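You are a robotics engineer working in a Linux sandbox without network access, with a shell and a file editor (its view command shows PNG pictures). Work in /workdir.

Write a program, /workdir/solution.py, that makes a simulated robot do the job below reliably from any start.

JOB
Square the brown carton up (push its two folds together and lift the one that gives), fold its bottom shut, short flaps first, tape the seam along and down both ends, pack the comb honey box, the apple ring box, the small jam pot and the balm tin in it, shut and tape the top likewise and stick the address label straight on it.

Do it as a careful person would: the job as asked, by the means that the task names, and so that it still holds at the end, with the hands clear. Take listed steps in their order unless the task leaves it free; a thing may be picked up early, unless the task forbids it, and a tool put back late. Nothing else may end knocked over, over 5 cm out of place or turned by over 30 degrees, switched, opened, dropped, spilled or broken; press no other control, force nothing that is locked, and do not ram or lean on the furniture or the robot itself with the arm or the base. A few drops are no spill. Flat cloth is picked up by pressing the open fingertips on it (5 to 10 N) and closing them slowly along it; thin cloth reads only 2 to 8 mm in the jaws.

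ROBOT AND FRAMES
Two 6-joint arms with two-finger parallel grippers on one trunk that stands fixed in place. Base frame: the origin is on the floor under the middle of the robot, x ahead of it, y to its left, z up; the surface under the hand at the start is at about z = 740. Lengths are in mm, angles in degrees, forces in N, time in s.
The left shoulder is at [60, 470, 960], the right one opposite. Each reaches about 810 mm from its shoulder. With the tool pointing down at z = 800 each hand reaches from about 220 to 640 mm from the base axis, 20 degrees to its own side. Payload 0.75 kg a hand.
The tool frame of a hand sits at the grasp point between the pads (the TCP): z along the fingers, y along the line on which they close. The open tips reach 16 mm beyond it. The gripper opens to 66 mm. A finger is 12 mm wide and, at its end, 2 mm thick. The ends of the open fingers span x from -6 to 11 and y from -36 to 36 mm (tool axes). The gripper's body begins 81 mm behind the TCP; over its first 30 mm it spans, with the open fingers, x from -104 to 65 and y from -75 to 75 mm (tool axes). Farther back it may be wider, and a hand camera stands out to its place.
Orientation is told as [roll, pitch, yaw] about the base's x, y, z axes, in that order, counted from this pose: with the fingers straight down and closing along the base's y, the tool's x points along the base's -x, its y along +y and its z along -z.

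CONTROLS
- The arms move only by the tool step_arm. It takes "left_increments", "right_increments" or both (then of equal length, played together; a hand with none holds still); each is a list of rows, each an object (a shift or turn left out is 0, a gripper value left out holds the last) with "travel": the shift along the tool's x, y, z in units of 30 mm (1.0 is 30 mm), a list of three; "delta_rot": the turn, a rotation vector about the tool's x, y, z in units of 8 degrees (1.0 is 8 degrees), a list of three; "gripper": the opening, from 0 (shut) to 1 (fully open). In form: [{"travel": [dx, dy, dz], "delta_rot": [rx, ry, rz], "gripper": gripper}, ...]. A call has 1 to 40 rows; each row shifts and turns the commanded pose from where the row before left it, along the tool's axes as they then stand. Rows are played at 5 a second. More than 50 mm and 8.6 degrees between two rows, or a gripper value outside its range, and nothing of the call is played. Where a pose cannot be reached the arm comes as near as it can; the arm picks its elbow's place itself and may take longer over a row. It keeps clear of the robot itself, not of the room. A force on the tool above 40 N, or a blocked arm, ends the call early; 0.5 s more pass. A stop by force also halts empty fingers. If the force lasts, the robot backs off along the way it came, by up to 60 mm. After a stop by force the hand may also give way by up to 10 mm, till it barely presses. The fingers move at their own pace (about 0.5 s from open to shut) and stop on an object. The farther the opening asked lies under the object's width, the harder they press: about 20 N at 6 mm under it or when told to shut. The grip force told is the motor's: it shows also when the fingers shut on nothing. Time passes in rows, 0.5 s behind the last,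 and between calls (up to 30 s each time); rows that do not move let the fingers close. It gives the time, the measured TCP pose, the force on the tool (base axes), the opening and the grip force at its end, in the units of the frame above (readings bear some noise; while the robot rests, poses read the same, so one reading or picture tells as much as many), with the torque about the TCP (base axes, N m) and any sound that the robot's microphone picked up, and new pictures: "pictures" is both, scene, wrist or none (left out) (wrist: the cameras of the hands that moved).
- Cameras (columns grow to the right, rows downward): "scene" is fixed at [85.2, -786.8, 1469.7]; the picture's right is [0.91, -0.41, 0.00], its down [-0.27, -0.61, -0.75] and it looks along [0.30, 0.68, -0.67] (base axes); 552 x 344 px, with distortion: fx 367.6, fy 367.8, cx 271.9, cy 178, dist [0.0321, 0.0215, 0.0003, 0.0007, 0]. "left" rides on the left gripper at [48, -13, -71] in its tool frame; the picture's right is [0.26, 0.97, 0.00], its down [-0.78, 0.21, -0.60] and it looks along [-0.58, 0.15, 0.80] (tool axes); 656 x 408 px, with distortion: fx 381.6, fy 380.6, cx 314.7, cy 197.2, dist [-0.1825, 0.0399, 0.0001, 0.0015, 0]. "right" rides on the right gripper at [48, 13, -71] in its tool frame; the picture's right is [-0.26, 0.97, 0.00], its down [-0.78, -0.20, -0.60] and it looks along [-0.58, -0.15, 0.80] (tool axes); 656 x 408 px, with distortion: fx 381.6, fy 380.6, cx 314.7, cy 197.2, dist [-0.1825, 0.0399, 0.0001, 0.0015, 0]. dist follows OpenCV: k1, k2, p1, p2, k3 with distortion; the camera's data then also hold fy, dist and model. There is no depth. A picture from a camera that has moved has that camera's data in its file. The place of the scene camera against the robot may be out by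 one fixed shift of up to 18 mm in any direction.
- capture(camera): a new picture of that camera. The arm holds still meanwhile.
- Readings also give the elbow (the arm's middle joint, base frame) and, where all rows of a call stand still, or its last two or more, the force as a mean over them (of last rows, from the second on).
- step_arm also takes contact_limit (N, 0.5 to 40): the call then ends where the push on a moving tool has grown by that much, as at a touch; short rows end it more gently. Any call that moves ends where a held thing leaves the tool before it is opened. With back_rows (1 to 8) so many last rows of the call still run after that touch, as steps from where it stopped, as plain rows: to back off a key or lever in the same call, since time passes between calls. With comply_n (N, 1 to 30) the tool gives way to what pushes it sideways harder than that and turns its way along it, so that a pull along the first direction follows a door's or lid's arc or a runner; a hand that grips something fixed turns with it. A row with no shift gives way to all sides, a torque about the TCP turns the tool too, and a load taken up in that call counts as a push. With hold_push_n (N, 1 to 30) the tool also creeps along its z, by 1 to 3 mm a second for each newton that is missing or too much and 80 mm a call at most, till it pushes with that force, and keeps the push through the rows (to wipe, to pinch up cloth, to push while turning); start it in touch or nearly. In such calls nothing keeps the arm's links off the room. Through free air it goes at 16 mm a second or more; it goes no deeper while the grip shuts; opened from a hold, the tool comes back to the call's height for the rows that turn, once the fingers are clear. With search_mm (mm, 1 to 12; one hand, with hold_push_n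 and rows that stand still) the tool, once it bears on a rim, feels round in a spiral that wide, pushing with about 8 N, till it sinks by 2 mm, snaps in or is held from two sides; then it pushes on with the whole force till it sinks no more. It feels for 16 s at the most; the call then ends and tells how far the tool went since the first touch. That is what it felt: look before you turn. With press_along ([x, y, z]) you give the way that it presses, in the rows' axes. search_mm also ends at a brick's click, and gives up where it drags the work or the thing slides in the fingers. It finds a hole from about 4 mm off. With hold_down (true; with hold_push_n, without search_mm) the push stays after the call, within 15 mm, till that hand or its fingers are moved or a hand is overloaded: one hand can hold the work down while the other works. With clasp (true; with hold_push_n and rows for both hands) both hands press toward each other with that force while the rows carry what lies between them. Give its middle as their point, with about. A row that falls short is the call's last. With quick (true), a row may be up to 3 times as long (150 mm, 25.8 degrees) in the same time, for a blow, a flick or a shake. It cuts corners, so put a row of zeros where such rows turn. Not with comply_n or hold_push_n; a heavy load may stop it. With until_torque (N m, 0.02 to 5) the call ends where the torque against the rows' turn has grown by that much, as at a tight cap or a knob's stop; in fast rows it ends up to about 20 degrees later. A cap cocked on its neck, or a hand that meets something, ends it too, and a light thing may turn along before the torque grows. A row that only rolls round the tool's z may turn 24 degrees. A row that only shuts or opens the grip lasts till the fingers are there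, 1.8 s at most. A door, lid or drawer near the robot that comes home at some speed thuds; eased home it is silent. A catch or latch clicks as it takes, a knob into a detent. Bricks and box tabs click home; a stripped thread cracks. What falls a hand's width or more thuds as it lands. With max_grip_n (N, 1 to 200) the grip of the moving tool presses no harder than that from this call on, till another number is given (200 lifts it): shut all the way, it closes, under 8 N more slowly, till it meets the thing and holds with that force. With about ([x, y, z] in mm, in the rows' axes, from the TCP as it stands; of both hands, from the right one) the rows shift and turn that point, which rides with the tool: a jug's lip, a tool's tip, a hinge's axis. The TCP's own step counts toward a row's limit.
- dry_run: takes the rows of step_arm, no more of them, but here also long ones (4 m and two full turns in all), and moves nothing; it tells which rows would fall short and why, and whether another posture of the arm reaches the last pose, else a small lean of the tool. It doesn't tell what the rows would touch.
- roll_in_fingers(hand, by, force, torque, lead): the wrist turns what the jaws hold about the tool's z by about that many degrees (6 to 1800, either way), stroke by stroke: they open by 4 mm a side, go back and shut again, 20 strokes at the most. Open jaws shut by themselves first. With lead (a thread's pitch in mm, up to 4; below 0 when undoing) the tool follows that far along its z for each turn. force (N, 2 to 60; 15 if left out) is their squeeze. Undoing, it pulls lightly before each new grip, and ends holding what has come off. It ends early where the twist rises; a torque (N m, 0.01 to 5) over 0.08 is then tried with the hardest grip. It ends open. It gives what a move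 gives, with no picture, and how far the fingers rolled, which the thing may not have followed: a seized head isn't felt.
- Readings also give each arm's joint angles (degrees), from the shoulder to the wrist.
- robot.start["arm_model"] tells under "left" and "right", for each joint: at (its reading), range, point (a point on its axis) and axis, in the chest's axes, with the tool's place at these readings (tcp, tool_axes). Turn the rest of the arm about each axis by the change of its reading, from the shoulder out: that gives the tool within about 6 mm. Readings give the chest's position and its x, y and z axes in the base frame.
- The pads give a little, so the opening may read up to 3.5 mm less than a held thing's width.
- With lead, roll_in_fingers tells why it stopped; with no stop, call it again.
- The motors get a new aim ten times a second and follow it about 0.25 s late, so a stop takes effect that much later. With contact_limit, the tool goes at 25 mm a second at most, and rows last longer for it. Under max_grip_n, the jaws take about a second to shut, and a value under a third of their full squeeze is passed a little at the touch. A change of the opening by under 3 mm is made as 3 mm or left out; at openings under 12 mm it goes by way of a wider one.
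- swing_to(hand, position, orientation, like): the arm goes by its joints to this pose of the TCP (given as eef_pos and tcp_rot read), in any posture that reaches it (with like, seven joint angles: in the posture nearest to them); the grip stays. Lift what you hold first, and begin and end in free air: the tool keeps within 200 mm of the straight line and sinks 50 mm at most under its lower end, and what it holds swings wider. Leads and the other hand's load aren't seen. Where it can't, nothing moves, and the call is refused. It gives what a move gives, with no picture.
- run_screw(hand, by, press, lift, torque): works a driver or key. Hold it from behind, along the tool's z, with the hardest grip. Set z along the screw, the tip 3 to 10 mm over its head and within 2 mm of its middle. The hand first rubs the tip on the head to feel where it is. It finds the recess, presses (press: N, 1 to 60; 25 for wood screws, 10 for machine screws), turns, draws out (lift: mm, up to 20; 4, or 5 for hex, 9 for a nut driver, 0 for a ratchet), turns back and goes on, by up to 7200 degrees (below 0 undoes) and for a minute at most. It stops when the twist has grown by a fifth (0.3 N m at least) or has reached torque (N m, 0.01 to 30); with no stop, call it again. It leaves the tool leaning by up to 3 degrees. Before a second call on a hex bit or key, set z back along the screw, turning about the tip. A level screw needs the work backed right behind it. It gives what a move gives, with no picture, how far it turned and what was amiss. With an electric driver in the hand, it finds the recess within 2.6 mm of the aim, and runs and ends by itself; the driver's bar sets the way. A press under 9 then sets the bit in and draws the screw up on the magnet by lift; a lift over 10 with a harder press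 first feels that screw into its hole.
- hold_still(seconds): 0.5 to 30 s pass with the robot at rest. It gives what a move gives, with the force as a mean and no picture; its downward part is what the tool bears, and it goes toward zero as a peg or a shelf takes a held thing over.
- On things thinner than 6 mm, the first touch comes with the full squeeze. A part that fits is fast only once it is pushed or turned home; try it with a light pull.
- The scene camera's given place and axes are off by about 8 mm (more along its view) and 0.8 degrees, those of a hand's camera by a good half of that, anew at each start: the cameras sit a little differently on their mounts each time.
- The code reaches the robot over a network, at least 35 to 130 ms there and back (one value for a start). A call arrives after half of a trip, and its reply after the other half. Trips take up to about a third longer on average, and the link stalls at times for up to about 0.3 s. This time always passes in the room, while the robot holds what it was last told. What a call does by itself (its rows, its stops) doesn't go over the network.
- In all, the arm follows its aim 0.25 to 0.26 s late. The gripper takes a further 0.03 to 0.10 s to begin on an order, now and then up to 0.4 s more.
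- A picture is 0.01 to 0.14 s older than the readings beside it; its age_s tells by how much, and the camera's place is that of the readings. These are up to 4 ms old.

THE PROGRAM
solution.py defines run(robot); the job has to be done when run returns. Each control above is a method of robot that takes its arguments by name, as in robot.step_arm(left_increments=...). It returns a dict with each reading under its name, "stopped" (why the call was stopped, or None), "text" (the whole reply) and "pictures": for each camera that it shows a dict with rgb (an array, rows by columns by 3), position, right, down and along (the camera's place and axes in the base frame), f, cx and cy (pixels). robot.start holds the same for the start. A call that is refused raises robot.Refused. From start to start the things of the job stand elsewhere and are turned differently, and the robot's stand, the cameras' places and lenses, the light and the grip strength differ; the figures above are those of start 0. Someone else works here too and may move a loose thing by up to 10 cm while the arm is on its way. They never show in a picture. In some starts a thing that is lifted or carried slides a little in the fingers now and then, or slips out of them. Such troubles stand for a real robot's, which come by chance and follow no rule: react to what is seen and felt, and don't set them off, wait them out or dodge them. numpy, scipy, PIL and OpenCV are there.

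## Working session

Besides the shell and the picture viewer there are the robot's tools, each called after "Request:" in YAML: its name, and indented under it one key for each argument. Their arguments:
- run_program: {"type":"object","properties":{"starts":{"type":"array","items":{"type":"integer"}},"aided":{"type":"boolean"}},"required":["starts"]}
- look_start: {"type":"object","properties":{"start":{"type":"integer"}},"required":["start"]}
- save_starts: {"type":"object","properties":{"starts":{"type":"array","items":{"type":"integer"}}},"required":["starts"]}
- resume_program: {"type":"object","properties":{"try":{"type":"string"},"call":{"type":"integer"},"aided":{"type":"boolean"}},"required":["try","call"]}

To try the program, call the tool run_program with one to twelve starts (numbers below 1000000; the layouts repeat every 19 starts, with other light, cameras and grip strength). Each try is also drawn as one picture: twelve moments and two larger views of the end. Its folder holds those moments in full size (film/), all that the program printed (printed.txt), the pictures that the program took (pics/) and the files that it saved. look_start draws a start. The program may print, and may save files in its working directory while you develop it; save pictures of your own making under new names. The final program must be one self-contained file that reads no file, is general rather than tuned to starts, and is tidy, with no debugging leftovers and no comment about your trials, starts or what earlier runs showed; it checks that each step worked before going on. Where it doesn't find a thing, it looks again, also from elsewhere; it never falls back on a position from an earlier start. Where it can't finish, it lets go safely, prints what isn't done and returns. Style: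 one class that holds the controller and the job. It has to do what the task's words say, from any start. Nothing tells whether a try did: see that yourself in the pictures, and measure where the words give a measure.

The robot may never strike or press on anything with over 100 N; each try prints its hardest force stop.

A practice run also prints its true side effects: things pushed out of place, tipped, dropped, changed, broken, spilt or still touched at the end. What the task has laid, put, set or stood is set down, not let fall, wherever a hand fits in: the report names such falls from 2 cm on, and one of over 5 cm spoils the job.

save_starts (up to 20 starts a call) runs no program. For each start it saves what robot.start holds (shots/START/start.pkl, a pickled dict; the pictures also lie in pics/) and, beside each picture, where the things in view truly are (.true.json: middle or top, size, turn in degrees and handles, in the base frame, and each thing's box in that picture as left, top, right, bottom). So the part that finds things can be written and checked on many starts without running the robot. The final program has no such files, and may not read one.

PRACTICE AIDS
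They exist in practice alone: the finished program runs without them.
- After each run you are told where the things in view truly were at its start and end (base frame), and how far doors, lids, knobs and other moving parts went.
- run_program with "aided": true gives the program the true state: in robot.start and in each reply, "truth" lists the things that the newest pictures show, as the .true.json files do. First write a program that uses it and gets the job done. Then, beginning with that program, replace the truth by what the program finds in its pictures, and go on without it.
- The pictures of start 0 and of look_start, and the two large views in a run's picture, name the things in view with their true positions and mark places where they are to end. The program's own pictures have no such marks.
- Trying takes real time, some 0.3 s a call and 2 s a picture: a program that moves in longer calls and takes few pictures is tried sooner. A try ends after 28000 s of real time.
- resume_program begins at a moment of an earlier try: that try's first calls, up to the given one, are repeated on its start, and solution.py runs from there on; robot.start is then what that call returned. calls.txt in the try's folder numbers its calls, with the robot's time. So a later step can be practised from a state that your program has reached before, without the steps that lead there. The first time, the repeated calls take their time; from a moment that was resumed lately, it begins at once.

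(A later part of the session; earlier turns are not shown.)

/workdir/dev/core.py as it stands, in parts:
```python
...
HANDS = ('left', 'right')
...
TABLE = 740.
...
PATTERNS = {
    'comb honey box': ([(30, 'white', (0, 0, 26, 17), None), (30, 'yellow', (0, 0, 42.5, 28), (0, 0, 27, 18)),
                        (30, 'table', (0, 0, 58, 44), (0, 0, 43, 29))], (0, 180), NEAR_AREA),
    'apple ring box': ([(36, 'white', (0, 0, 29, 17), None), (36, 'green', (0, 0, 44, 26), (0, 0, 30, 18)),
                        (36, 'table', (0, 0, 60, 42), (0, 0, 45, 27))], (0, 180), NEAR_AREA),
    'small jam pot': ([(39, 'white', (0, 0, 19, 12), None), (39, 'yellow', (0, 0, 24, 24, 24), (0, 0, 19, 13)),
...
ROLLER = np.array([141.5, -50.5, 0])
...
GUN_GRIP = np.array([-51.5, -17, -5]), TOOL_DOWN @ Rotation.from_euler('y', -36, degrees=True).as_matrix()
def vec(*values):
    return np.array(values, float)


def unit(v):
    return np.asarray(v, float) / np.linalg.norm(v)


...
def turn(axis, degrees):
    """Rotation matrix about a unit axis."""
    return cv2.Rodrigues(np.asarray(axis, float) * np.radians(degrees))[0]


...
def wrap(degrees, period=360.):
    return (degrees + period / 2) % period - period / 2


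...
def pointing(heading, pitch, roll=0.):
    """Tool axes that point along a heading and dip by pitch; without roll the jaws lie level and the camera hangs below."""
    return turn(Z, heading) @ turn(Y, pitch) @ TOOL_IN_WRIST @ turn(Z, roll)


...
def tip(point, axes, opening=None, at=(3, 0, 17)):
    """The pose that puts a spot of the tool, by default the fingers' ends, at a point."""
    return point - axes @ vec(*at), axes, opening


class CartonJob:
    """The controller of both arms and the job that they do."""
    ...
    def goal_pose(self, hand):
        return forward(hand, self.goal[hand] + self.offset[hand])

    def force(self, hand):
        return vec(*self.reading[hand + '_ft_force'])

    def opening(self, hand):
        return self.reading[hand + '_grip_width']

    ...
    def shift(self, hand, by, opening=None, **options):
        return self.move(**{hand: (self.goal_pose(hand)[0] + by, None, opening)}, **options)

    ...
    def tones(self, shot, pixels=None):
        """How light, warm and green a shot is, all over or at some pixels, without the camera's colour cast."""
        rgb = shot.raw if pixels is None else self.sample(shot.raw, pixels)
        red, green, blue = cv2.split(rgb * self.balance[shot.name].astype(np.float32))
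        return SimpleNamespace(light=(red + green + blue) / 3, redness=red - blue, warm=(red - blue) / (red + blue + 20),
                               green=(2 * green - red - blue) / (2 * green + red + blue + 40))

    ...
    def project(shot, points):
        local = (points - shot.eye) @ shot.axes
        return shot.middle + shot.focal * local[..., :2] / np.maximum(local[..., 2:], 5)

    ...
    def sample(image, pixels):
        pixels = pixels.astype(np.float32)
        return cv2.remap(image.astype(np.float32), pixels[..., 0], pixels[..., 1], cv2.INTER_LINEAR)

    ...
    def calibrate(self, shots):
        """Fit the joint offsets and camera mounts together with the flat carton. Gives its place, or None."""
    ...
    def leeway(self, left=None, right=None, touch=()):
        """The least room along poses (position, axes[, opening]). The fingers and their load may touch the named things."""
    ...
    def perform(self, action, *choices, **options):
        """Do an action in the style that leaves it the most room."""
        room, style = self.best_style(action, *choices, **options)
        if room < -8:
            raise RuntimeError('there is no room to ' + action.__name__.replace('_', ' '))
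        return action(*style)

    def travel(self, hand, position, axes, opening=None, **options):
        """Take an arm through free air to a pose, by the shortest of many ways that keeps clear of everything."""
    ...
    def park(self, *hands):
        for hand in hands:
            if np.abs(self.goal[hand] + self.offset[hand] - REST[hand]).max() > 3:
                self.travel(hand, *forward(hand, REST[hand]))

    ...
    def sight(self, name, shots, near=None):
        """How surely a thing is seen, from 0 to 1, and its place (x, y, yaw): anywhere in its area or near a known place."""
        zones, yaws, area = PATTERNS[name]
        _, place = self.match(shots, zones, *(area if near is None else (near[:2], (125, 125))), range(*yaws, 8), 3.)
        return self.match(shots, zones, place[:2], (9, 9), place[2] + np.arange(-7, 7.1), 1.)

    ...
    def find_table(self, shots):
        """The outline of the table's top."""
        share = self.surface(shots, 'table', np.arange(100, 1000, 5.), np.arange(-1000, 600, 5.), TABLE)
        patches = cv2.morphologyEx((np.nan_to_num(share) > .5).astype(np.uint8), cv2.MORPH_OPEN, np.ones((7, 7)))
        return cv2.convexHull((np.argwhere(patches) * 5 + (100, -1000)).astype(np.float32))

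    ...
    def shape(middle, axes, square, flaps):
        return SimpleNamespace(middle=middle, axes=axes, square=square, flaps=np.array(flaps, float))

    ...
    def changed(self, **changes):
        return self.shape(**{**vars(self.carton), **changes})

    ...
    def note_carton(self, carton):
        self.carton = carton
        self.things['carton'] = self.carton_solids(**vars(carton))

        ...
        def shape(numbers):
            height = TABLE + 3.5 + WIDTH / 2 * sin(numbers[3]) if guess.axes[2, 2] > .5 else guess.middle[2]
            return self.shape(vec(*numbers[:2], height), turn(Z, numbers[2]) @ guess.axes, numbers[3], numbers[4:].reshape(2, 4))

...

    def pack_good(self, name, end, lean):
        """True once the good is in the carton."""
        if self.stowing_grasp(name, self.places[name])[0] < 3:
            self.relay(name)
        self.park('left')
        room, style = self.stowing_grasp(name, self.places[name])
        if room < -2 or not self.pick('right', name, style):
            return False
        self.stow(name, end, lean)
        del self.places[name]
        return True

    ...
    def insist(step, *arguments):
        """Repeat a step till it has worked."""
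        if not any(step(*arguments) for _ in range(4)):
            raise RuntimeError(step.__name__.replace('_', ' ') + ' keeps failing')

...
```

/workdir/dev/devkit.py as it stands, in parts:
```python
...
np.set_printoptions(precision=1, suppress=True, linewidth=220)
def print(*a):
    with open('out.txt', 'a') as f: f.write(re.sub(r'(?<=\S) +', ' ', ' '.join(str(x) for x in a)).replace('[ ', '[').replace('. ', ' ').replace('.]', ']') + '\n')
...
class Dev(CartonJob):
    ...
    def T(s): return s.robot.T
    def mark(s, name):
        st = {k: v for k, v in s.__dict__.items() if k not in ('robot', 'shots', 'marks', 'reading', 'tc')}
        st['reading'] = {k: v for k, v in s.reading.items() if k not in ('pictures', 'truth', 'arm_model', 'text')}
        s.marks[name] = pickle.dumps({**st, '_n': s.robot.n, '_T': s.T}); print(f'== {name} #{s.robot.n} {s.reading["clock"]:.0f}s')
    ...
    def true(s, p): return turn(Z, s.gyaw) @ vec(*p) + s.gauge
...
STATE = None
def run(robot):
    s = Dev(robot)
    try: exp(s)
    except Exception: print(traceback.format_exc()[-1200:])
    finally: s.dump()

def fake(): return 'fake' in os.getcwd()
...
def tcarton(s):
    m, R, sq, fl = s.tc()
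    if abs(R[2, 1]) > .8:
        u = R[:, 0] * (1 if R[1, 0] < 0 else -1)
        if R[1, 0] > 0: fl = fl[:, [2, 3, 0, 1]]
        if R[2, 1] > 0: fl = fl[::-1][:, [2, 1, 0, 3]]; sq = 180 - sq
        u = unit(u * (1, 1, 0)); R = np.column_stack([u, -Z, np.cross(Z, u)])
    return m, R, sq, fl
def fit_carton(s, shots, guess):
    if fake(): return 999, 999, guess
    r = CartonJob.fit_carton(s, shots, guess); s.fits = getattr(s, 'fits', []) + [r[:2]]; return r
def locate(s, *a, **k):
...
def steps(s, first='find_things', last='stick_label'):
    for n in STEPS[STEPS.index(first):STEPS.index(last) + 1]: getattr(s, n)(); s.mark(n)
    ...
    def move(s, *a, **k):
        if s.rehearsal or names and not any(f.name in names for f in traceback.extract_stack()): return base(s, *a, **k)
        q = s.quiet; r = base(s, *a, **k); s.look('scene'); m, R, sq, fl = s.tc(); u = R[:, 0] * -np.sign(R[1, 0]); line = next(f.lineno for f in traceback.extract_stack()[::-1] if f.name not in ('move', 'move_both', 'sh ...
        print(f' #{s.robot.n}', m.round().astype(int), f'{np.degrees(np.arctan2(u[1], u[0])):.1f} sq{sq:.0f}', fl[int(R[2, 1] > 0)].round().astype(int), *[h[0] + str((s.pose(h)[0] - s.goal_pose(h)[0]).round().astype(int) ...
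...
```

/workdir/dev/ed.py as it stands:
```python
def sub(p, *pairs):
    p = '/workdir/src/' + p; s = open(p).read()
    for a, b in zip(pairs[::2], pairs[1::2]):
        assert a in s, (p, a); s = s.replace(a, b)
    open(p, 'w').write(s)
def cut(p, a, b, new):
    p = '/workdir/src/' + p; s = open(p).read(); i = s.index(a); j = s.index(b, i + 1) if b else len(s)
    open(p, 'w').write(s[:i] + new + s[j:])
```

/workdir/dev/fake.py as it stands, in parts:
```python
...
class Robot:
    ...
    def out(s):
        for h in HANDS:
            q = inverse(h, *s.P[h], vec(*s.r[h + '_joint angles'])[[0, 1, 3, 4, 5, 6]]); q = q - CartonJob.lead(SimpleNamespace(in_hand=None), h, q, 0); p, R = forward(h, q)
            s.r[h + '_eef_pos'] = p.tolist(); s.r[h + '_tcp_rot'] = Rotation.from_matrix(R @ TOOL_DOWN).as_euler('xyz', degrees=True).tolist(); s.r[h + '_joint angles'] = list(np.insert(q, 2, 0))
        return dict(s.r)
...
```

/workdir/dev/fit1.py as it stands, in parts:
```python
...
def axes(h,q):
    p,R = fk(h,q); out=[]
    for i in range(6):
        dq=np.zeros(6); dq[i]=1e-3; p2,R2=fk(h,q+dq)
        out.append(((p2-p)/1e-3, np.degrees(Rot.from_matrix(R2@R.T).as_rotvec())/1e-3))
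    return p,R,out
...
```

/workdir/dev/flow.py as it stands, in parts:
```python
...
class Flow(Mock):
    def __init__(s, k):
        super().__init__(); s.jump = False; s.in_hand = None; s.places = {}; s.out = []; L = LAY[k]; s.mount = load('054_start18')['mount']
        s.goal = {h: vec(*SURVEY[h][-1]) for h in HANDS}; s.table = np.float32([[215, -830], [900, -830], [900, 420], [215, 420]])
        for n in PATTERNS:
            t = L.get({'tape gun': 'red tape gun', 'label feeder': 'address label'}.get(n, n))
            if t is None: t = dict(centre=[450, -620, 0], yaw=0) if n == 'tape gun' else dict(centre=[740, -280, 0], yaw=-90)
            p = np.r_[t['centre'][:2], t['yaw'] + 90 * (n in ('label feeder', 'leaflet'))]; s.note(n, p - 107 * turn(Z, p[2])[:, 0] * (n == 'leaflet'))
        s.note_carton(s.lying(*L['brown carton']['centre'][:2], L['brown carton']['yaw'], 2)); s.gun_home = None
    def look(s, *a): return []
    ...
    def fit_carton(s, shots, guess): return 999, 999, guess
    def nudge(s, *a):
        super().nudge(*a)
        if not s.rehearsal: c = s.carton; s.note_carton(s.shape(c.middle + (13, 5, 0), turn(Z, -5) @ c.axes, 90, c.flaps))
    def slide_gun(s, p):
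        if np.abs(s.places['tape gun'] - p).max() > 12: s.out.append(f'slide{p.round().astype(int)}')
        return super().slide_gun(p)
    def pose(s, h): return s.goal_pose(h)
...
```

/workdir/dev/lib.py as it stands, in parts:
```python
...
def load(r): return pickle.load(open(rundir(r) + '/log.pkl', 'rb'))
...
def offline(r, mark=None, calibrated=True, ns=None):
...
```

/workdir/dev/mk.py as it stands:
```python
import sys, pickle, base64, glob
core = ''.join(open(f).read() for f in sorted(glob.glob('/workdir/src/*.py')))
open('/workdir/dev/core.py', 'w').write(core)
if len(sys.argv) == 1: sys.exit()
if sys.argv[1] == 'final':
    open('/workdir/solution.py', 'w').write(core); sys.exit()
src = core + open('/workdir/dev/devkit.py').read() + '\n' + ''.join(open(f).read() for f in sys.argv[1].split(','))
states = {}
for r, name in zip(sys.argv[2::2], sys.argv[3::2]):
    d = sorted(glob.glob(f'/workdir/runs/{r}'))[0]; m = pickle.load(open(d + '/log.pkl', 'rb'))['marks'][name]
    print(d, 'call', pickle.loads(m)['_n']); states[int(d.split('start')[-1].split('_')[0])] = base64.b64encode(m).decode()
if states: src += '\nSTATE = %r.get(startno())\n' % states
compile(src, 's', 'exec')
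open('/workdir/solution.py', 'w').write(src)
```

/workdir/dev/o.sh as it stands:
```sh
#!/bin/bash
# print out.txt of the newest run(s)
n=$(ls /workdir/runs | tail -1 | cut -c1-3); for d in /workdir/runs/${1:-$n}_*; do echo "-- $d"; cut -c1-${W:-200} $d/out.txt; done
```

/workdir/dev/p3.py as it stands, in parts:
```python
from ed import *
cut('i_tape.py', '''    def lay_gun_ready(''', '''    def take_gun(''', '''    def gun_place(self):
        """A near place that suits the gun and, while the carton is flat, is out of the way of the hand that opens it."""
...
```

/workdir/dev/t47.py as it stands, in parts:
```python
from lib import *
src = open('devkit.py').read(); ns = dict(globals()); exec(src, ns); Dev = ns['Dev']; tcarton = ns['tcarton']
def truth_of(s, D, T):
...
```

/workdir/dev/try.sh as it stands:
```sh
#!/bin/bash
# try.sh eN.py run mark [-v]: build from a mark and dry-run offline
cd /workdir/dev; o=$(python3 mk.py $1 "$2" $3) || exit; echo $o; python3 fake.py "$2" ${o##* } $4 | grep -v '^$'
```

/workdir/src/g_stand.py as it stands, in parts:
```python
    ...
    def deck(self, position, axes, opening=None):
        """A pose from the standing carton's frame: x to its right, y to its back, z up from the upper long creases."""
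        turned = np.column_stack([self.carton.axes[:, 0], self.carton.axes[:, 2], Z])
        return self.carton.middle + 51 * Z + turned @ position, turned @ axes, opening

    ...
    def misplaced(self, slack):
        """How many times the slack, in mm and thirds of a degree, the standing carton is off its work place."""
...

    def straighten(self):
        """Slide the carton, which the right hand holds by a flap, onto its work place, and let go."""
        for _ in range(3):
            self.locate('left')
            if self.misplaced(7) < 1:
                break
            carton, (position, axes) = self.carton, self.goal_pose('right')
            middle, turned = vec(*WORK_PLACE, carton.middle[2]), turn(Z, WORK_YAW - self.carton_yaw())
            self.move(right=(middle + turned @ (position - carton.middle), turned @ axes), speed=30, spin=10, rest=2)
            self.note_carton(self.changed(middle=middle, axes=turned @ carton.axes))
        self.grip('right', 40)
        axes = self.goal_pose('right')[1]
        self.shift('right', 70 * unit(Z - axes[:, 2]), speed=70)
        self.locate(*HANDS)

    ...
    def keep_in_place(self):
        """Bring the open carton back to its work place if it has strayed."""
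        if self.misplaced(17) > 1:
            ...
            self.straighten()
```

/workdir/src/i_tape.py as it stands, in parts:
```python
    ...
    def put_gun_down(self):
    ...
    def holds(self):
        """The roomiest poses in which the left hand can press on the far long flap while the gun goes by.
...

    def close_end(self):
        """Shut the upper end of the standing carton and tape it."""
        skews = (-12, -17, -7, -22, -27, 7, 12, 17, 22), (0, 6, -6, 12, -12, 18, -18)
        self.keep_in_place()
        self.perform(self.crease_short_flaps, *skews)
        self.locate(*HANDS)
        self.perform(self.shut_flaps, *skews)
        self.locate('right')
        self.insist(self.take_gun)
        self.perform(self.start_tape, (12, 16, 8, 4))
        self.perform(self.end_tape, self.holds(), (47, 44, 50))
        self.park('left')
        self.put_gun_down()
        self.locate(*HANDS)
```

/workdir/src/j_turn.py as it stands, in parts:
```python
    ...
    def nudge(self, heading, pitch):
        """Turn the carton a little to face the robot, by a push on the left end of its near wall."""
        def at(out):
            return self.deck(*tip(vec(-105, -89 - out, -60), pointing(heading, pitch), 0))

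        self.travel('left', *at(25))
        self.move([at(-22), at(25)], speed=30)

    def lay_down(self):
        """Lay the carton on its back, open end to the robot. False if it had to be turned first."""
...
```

View /workdir/v/m.png

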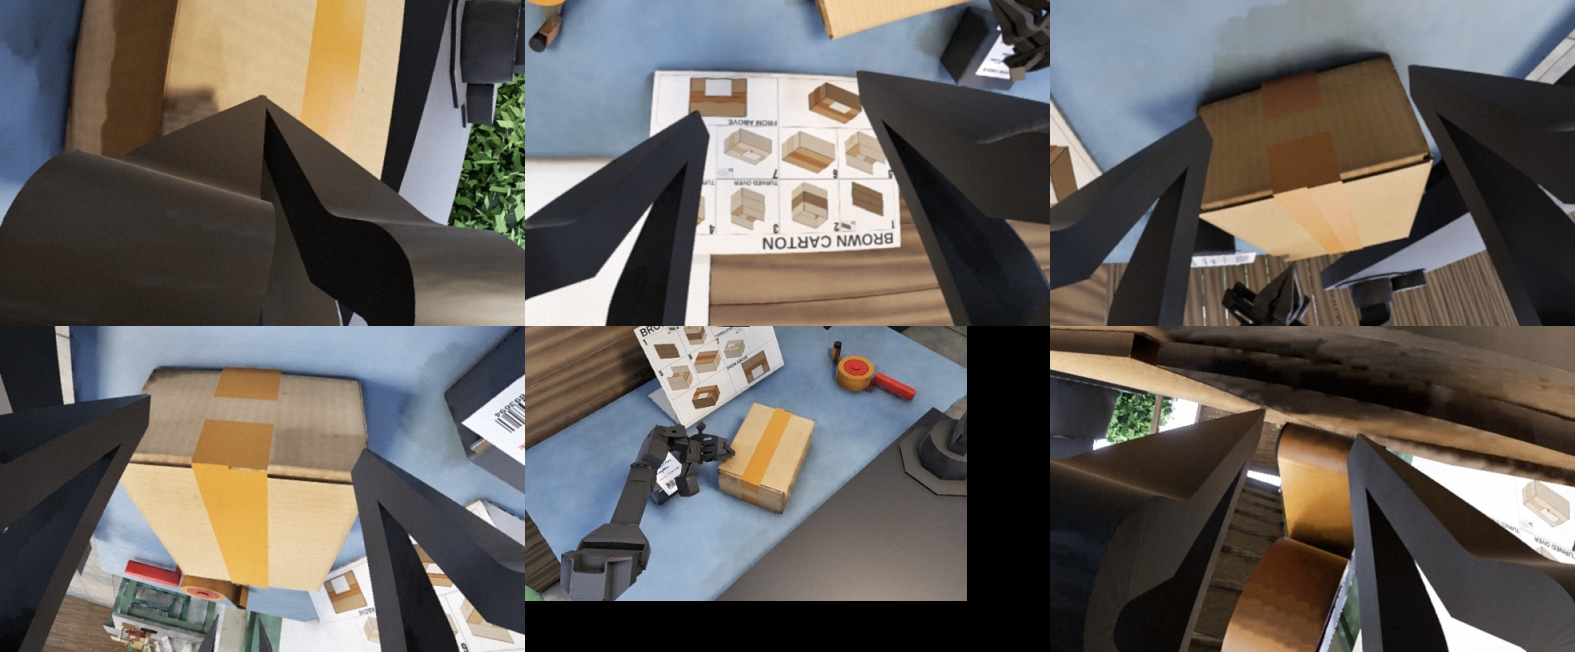

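```bash
cd /workdir/dev; W=170 ./o.sh 058 | grep -v "^  File\|^    " | awk '/start7/{p=1} /start8/{p=0} p' ; python3 - <<'EOF'
from lib import *
D = load('058_start7')
for x in D['log'][53:]:
    r = x['rep']; t = x['T']['brown carton']; print(x['n'], x['call'][:4], np.round(r['right_eef_pos']), np.round(r['right_tcp_rot']), r['right_grip_width'], t['_n'], t['centre'], t['yaw'], t['tilt'])
EOF
```

```text
-- /workdir/runs/058_start7
flat [471.9 -139.9 -97.8] (1583, 2016)
== find_things #14 50s
  #16 find tape gun 0.54 [532 -511 2] err [-0 -0 2]
== lay_gun_ready #25 90s
#34 carton [405 -221] y-101 sq2 285/296
  felt, span, span [3 410 399] F [2 4 6] [-1 -6 -6]
#53 carton [410 -241] y-99 sq51 214/248 216/247 87/339
== open_up #53 172s
#66 carton [380 -203] y-69 sq94 169/226 err[2 3 -5 0 0] [-3 -5 -5 10] true[0 0 0 1 1 0 0 0]
ked('lay_gun_ready', 'open_up', 'crease_short_flaps', 'shut_flaps', 'take_gun', 'start_tape', 'lay_down', 'take_label'); steps(s); s.park(*HANDS)
RuntimeError: the right arm cannot reach [434 -114 1055]
Traceback (most recent call last):
  File "<stdin>", line 4, in <module>
KeyError: 'right_eef_pos'
```

```bash
cd /workdir/dev; cat > p6.py <<'EOF'
from ed import *
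sub('g_stand.py', '''        for _ in range(3):
            self.locate('left')
            if self.misplaced(7) < 1:''', '''        for slack in (7, 11):
            self.locate('left')
            if self.misplaced(slack) < 1:''', '''        axes = self.goal_pose('right')[1]
        self.shift('right', 70 * unit(Z - axes[:, 2]), speed=70)
''', '''        position, axes = self.goal_pose('right')
        self.move(right=max(((position + 65 * Z + along * self.carton.axes[:, 0], axes) for along in (0, 30, 60, 90)),
                            key=lambda pose: min(8, self.leeway(right=pose, touch=['carton']))), speed=70)
''')
cut('i_tape.py', '''    def close_end(''', None, '''    def tape_signs(self, shots):
        """How much more orange than the card beside it each stretch of the seam and of its two legs looks at best; nan if unseen."""
        stretches = [(vec(along, 0, 2), Z) for along in range(-110, 111, 20)]
        stretches += [(vec(124 * side, 0, up), side * X) for side in (-1, 1) for up in (-10, -27)]
        signs = np.full(len(stretches), np.nan)
        for shot, (index, (spot, normal)) in itertools.product(shots, enumerate(stretches)):
            points = np.array([[self.deck(spot + side * across * Y, normal)[0] for across in (7, 10, 13, 36, 39, 42)] for side in (-1, 1)])
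            pixels = self.project(shot, points)
            if unit(shot.eye - points[0, 0]) @ self.deck(spot, normal)[1] > .25 and self.sample(shot.seen, pixels).min() > .99:
                warm = self.tones(shot, pixels).warm
                signs[index] = np.fmax(signs[index], warm[:, :3].mean() - warm[:, 3:].mean())
        return signs

    def hold_seam(self, skew):
        def at(press):
            return self.deck(*tip(vec(-80, 0, 2 - press), pointing(skew, 30), 28, (8, 0, 17)))

        self.travel('left', *at(-50))
        self.move(at(32), speed=40)

    def tape_seam(self):
        """With the left hand on the seam: tape it. True if the tape lies all along it and down both ends."""
        self.insist(self.take_gun)
        self.perform(self.start_tape, (12, 16, 8, 4))
        self.perform(self.end_tape, self.holds(), (47, 44, 50))
        self.park('left')
        self.put_gun_down()
        return not (self.tape_signs(self.locate(*HANDS)) < .06).any()

    def close_end(self):
        """Shut the upper end of the standing carton and tape it."""
        skews = (-12, -17, -7, -22, -27, 7, 12, 17, 22), (0, 6, -6, 12, -12, 18, -18)
        self.keep_in_place()
        self.perform(self.crease_short_flaps, *skews)
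        self.locate(*HANDS)
        self.perform(self.shut_flaps, *skews)
        self.locate('right')
        for _ in range(3):
            if self.tape_seam():
                return
            self.perform(self.hold_seam, skews[0])
            self.locate('right')
        raise RuntimeError('the tape does not stick')
''')
EOF
python3 p6.py; python3 mk.py; cat t47.py | head -20; cat > t53.py <<'EOF'
from lib import *
exec(open('devkit.py').read().split('def fit_carton')[0].replace('def print(', 'def print_(').replace('def run(', 'def run_('))
for r, groups in (('047_start18', [(300,), (335,), (337,), (339,)]), ('049_start18', [(298,), (342,), (344,), (346,)]), ('054_start18', [(400,)])):
    s, shots, D = offline(r); d = Dev.__new__(Dev); d.robot = SimpleNamespace(); st = pickle.loads(list(D['marks'].values())[-1]); d.gyaw = st.get('gyaw', 0); d.gauge = st.get('gauge', np.zeros(3))
    for g in groups:
        for sh in [x for x in shots if x.n in g]:
            d.robot.T = sh.T; s.note_carton(s.shape(*tcarton(d))) if hasattr(s, 'things') else (setattr(s, 'things', {}), s.note_carton(s.shape(*tcarton(d))))
            print(r[:3], sh.n, sh.name, ' '.join('  -' if np.isnan(x) else f'{100 * x:3.0f}' for x in s.tape_signs([sh])))
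EOF
python3 t53.py
```

```text
from lib import *
src = open('devkit.py').read(); ns = dict(globals()); exec(src, ns); Dev = ns['Dev']; tcarton = ns['tcarton']
def truth_of(s, D, T):
    d = Dev.__new__(Dev); d.robot = SimpleNamespace(T=T); st = pickle.loads(D['marks']['find_things']); d.gyaw, d.gauge = st['gyaw'], st['gauge']; return tcarton(d)
def paint(s):
    def f(shot):
        t = s.tones(shot); return (t.warm > .11) & (t.warm < .55), t.warm < .07, 200 * t.warm
    return f
if __name__ == '__main__':
  for r in sys.argv[1:]:
    s, shots, D = offline(r, 'find_things'); print(r, D['offset']['left'], D['offset']['right'], D['mount_error']['scene'])
    last = {}
    for sh in shots:
        if sh.n < 75 and '7' in r[-1] or sh.n < 40: continue
        T = next(x.T for x in shots if x.n >= sh.n and x.name == 'scene') if any(x.n >= sh.n and x.name == 'scene' for x in shots) else sh.T
        m, R, sq, fl = truth_of(s, D, T); so = s.carton_solids(m, R, sq, fl); eye, axes = sh.eye, sh.axes
        def build(v): sh.eye = eye + v[:3]; return so
        v, a, n = s.fit([sh], build, np.zeros(3), [20] * 3, paint(s), (28, 18, 10, 5, 3))
        if n > 40: print(sh.n, sh.name[0], -v.round().astype(int), a, n, end=' | ')
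    print()
047 300 left   -   -   -   -   -   -   -   -   -   -   -   -   -   -   -   -
047 300 right   -   -   -   -   -   -   -   -   -   -   -   -   -   -   -   -
047 300 scene   -   -   -   -   -   - -10   4   6   6   4   2   -   -   -   -
047 335 left   -   -   -   -   -   -  -3  -4  -3  -0   0   0   -   -   -   -
047 335 right   -   -   -   -   -   -   -   -   -   -   -   -   -   -   -   -
047 335 scene   5   9   8  12  15  11  19   5   5   4   4   2   5   3   -   -
047 337 right   -   -   -   -   -   -   -   -   -   -   -   -   -   -   -   -
047 339 left   -   -   -   -   -   -   -   -   -   -   -   -   -   -   -   -
049 298 left   -   -   -   -   -   -   -   -   -   -   -   -   -   -   -   -
049 298 right   -   -   -   -   -   -   -   -   -   -   -   -   -   -   -   -
049 298 scene   -   -   -   -   -   -   -  -0  -0  -0  -0  -0   -   -   -   -
049 342 left   -   -   -  12  27   -   -   -   -   -   -   -   -   -   -   -
049 342 right   -   -   -   -   -   -   -   -   -   -   -   -   -   -   -   -
049 342 scene  29  28  28  27  27  28  28  27  27  27  27  29  22  23   -   -
049 344 right   -   -   -   -   -   -   8   6   5   4   4   5   -   -  14  13
049 346 left  30  29  29  29  29  28  28  27  26  25  24  20  26  26   -   -
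054 400 left  31  31  31  18  19  17  21  21  20   -   -   -  28   -   -   -
054 400 right   -   -   -   -   -   -   -   -   -   -   -   -   -   -   -   -
054 400 scene  30  29  30  18  17  15  19  18  19  28  27  29  22  23   -   -
```

```bash
cd /workdir/dev; sed -i 's/    def keeps(s, \*a): return True/    def keeps(s, *a): return True\n    def tape_signs(s, shots): return np.ones(16)/' flow.py; cat fake.py; cat > mon.py <<'EOF'
def probe(s, *a):
    if not s.rehearsal: print('  table, span', (np.array(a) - (TABLE, TABLE, 0, 0)).round(), 'F', s.force('left').round(), s.force('right').round())
def tape_signs(s, shots):
    r = np.ones(16) if fake() else CartonJob.tape_signs(s, shots); print('  tape', ' '.join('-' if np.isnan(x) else f'{100 * x:.0f}' for x in r)); return r
def label_on_carton(s, shots):
    r = (1, 0) if fake() else CartonJob.label_on_carton(s, shots); t = s.T.get('address label'); m, R = tcarton(s)[:2]
    print('  label', np.round(r, 2), 'true', t and ((s.true(t['centre']) - m) @ R).round(), t and wrap(t['yaw'] + s.gyaw - np.degrees(np.arctan2(R[1, 0], R[0, 0])), 90), t and t['tilt']); return r
def still_there(s, name, hand):
    if fake(): return True
    r = CartonJob.still_there(s, name, hand)
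    if not r: print(f'  #{s.robot.n} not there:', name)
    return r
def gun_in_hand(s):
    if fake(): return
    s.look('scene', 'right'); t = s.T['red tape gun']; p, R = s.pose('right'); G = R @ GUN_GRIP[1].T
    print('  gun in hand', (GUN_GRIP[0] + (s.true(t['centre']) - p) @ G).round(), (GUN_GRIP[0] + (s.true(t['handles'][0]) - p) @ G).round(), 'g', s.opening('right'), 'old' * (t['_n'] != s.robot.n))
def take_gun(s):
    r = CartonJob.take_gun(s)
    if r: gun_in_hand(s)
    return r
def put_gun_down(s): gun_in_hand(s); CartonJob.put_gun_down(s)
def roll(s, *spots, **k):
    r = CartonJob.roll(s, *spots, **k)
    if not s.rehearsal:
        (p, R), (p0, R0) = s.pose('right'), s.goal_pose('right'); a = (ROLLER - s.in_hand[0]) @ s.in_hand[1]
        s.lags = getattr(s, 'lags', '') + ' ' + ','.join(f'{x:.0f}' for x in (p + R @ a - p0 - R0 @ a) @ s.deck(Z, np.eye(3))[1])
        if spots[-1][0] == 80: print('  lags', s.lags); s.lags = ''
    return r
def stow(s, name, *a):
    r = CartonJob.stow(s, name, *a)
    if not fake(): s.look('scene', 'right'); t = s.T[name]; m, R = tcarton(s)[:2]; print(f'  #{s.robot.n} stowed', name, r, ((s.true(t['centre']) - m) @ R).round(), 'tilt', t['tilt'])
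    return r
def drag(s, name, spot, shift, press, spin=0): print(f'  #{s.robot.n} drag', name, shift.round(), round(spin)); return CartonJob.drag(s, name, spot, shift, press, spin)
def carry(s, name, plan): print(f'  #{s.robot.n} carry', name, round(plan[0]), plan[1:]); return CartonJob.carry(s, name, plan)
for f in (probe, tape_signs, label_on_carton, still_there, take_gun, put_gun_down, roll, stow, drag, carry): setattr(Dev, f.__name__, f)
def marked(*names):
    for n in names:
        def f(s, *a, _n=n, _f=getattr(Dev, n), **k):
            r = _f(s, *a, **k)
            if not s.rehearsal: s.mark(next(_n + x for x in ('', '2', '3', '4', '5', '6', '7', '8', '9', 'x') if _n + x not in s.marks or x == 'x'))
            return r
        f.__name__ = n; setattr(Dev, n, f)
def setup(s, crutch=True):
    s.show = ''; s.quiet = True; s.crutch = crutch; marked('lay_gun_ready', 'open_up', 'shut_flaps', 'take_gun', 'lay_down', 'pack_good', 'take_label')
EOF
cat > e33.py <<'EOF'
def exp(s):
    setup(s); steps(s); s.let_go()
EOF
cat > e34.py <<'EOF'
def exp(s):
    setup(s); s.style = None; s.locate('right'); s.tape_seam(); steps(s, 'turn_carton_over'); s.let_go()
EOF
python3 flow.py 1 3 7 16; ./try.sh mon.py,e34.py 058_start11 shut_flaps | cut -c1-150 | tail -50
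```

```text
"""kinematic dry run of solution.py: python3 fake.py runglob call"""
import sys, os, pickle, glob, numpy as np, cv2, runpy, shutil
from core import *
d = sorted(glob.glob('/workdir/runs/' + sys.argv[1]))[0]; D = pickle.load(open(d + '/log.pkl', 'rb')); L = [l for l in D['log'] if l['n'] == int(sys.argv[2])][0]
k = d.split('start')[-1]; w = f'/tmp/fake_start{k}'; shutil.rmtree(w, ignore_errors=True); os.makedirs(w); os.chdir(w)
pics = {x['args'][0]: x['args'][1] for x in pickle.load(open('/workdir/runs/011_start24/log.pkl', 'rb'))['shots']}
for x in [x for x in D["shots"] if x["args"][1]["rgb"] is not None]:
    if x['n'] <= L['n'] or x['args'][0] not in pics: pics[x['args'][0]] = x['args'][1]
class Robot:
    class Refused(Exception): pass
    def __init__(s):
        s.r = dict(L['rep']); s.r['pictures'] = pics; s.r['text'] = ''; s.r['stopped'] = None; s.start = dict(s.r)
        s.P = {h: (vec(*s.r[h + '_eef_pos']), Rotation.from_euler('xyz', s.r[h + '_tcp_rot'], degrees=True).as_matrix() @ TOOL_DOWN) for h in HANDS}
        if 'aim' in L: s.P = dict(L['aim'])
    def out(s):
        for h in HANDS:
            q = inverse(h, *s.P[h], vec(*s.r[h + '_joint angles'])[[0, 1, 3, 4, 5, 6]]); q = q - CartonJob.lead(SimpleNamespace(in_hand=None), h, q, 0); p, R = forward(h, q)
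            s.r[h + '_eef_pos'] = p.tolist(); s.r[h + '_tcp_rot'] = Rotation.from_matrix(R @ TOOL_DOWN).as_euler('xyz', degrees=True).tolist(); s.r[h + '_joint angles'] = list(np.insert(q, 2, 0))
        return dict(s.r)
    def step_arm(s, **kw):
        for h in HANDS:
            for row in kw.get(h + '_increments', []):
                p, R = s.P[h]; s.P[h] = p + R @ vec(*row['travel']) * 30, R @ turn(vec(*row.get('delta_rot', (0, 0, 0))), 8)
                if 'gripper' in row: s.r[h + '_grip_width'] = row['gripper'] * 66
        s.r['clock'] += .5 + .2 * max(len(kw.get(h + '_increments', [])) for h in HANDS); return s.out()
    def swing_to(s, hand, position, orientation, like=None):
        s.P[hand] = vec(*position), Rotation.from_euler('xyz', orientation, degrees=True).as_matrix() @ TOOL_DOWN; return s.out()
    def __getattr__(s, n): return lambda **kw: s.out()
runpy.run_path('/workdir/solution.py')['run'](Robot())
print(''.join(l[:200] for l in open('out.txt') if not l.startswith('#') or '-v' in sys.argv))
1: slide[ 480 -635   15] slide[ 485 -576    9] 21s
3:  22s
7: slide[ 480 -610   15] drag:carton[-30.  30.   0.]6 slide[ 529 -510    0] 32s
16: open_carton=-6 drag:carton[-30.   0.   0.]-20 drag:comb honey box[ 30. -18.   0.]0 lay_label=-0 36s
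/workdir/runs/058_start11 call 96
== take_gun #108 302s cpu1
== take_gun2 #118 316s cpu2
== take_gun3 #128 330s cpu2
== take_gun4 #138 344s cpu3
Traceback (most recent call last):
  File "/workdir/solution.py", line 1961, in run
    try: exp(s)
         ~~~^^^
  File "/workdir/solution.py", line 2065, in exp
    setup(s); s.style = None; s.locate('right'); s.tape_seam(); steps(s, 'turn_carton_over'); s.let_go()
                                                 ~~~~~~~~~~~^^
  File "/workdir/solution.py", line 1458, in tape_seam
    self.insist(self.take_gun)
    ~~~~~~~~~~~^^^^^^^^^^^^^^^
  File "/workdir/solution.py", line 1786, in insist
    raise RuntimeError(step.__name__.replace('_', ' ') + ' keeps failing')
RuntimeError: take gun keeps failing
```

```bash
cd /workdir/dev; cat >> mon.py <<'EOF'
if fake():
    def grip(s, h, o, **k):
        f = traceback.extract_stack()[-2].name
        return CartonJob.grip(s, h, {'grip_gun': 22, 'pick': 50}.get(f, o) if o == 0 else o, **k)
    Dev.grip = grip; Dev.has = Dev.keeps = lambda *a: True
    Dev.feel_down = lambda s, *h: [TABLE] * len(h)
EOF
./try.sh mon.py,e34.py 058_start11 shut_flaps | cut -c1-130 | tail -50
```

```text
/workdir/runs/058_start11 call 96
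== take_gun #106 299s cpu1
  lags 1,4,9 0,3,-1 2,6,14 0,6,4 2,3,2 2,5,15 4,5,-1 4,5,-1 3,3,14 3,2,10
  tape 100 100 100 100 100 100 100 100 100 100 100 100 100 100 100 100
== lay_down #142 407s cpu9
== lay_down2 #147 424s cpu13
== lay_down3 #152 440s cpu16
== lay_down4 #157 456s cpu20
Traceback (most recent call last):
  File "/workdir/solution.py", line 1961, in run
    try: exp(s)
         ~~~^^^
  File "/workdir/solution.py", line 2071, in exp
    setup(s); s.style = None; s.locate('right'); s.tape_seam(); steps(s, 'turn_carton_over'); s.let_go()
                                                                ~~~~~^^^^^^^^^^^^^^^^^^^^^^^
  File "/workdir/solution.py", line 2009, in steps
    for n in STEPS[STEPS.index(first):STEPS.index(last) + 1]: getattr(s, n)(); s.mark(n)
                                                              ~~~~~~~~~~~~~^^
  File "/workdir/solution.py", line 1814, in turn_carton_over
    self.insist(self.lay_down)
    ~~~~~~~~~~~^^^^^^^^^^^^^^^
  File "/workdir/solution.py", line 1786, in insist
    raise RuntimeError(step.__name__.replace('_', ' ') + ' keeps failing')
RuntimeError: lay down keeps failing
```

```bash
cd /workdir/dev; python3 - <<'EOF'
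from ed import *
sub('j_turn.py', '''        self.move([at(-22), at(25)], speed=30)
''', '''        self.move([at(-22), at(25)], speed=30)
        self.note_carton(self.changed(middle=self.carton.middle + 12 * self.carton.axes[:, 2], axes=turn(Z, -5) @ self.carton.axes))
''')
s = open('flow.py').read(); i = s.index('    def nudge'); j = s.index('    def slide_gun'); open('flow.py', 'w').write(s[:i] + "    def nudge(s, *a):\n        if not s.rehearsal: s.out.append('nudge')\n        super().nudge(*a)\n" + s[j:])
EOF
./try.sh mon.py,e34.py 058_start11 shut_flaps | cut -c1-130 | tail -50
```

```text
/workdir/runs/058_start11 call 96
== take_gun #106 299s cpu1
  lags 1,4,9 0,3,-1 2,6,14 0,6,4 2,3,2 2,5,15 4,5,-1 4,5,-1 3,3,14 3,2,10
  tape 100 100 100 100 100 100 100 100 100 100 100 100 100 100 100 100
== lay_down #142 407s cpu9
== lay_down2 #154 456s cpu10
== turn_carton_over #171 501s cpu12
== pack_good #190 557s cpu13
  #190 carry apple ring box 10 ('left', (295, 30, 40), (180, 0, -3))
== pack_good2 #222 630s cpu16
  #222 carry small jam pot 10 ('left', (295, 15, 0), (345, 0, 0))
== pack_good3 #255 705s cpu19
  #255 carry balm tin 10 ('left', (295, 15, 0), (345, 0, 0))
== pack_good4 #287 774s cpu22
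== pack_goods #290 780s cpu22
== shut_flaps #316 849s cpu25
== take_gun2 #326 867s cpu25
  lags 2,0,-2 0,0,-2 1,7,14 -2,4,3 2,3,3 1,7,16 5,5,-1 5,5,-1 3,3,12 2,3,9
  tape 100 100 100 100 100 100 100 100 100 100 100 100 100 100 100 100
== shut_and_tape_top #357 958s cpu29
== put_gun_back #369 982s cpu30
== take_label #379 1007s cpu30
  lay_label room -0 [0, 55, 0]
  label [1 0] true [-381 61 246] -14.077553641241266 0
== label_carton #396 1082s cpu33
```

```bash
cd /workdir/dev; free -m; cat /sys/fs/cgroup/memory.max 2>/dev/null; cat > t54.py <<'EOF'
from lib import *
import resource
def rss(t): print(t, resource.getrusage(0).ru_maxrss // 1024, 'MB', round(time.process_time(), 1), 's')
rss('import'); s, shots, D = offline('058_start11', 'find_things', calibrated=False, ns=range(15)); rss('shots')
flat = s.calibrate(shots); rss('calibrate'); s.find_table(shots); rss('table')
for n in reversed(PATTERNS): s.sight(n, shots); rss(n)
EOF
OMP_NUM_THREADS=1 python3 t54.py
```

```text
               total        used        free      shared  buff/cache   available
Mem:            3984         353        2723          13        1144        3631
Swap:              0           0           0
import 77 MB 0.4 s
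shots 159 MB 1.0 s
calibrate 220 MB 4.3 s
table 221 MB 4.5 s
leaflet 222 MB 9.4 s
label feeder 222 MB 11.5 s
tape gun 222 MB 17.2 s
balm tin 222 MB 18.7 s
small jam pot 222 MB 20.0 s
apple ring box 222 MB 21.6 s
comb honey box 222 MB 23.1 s
```

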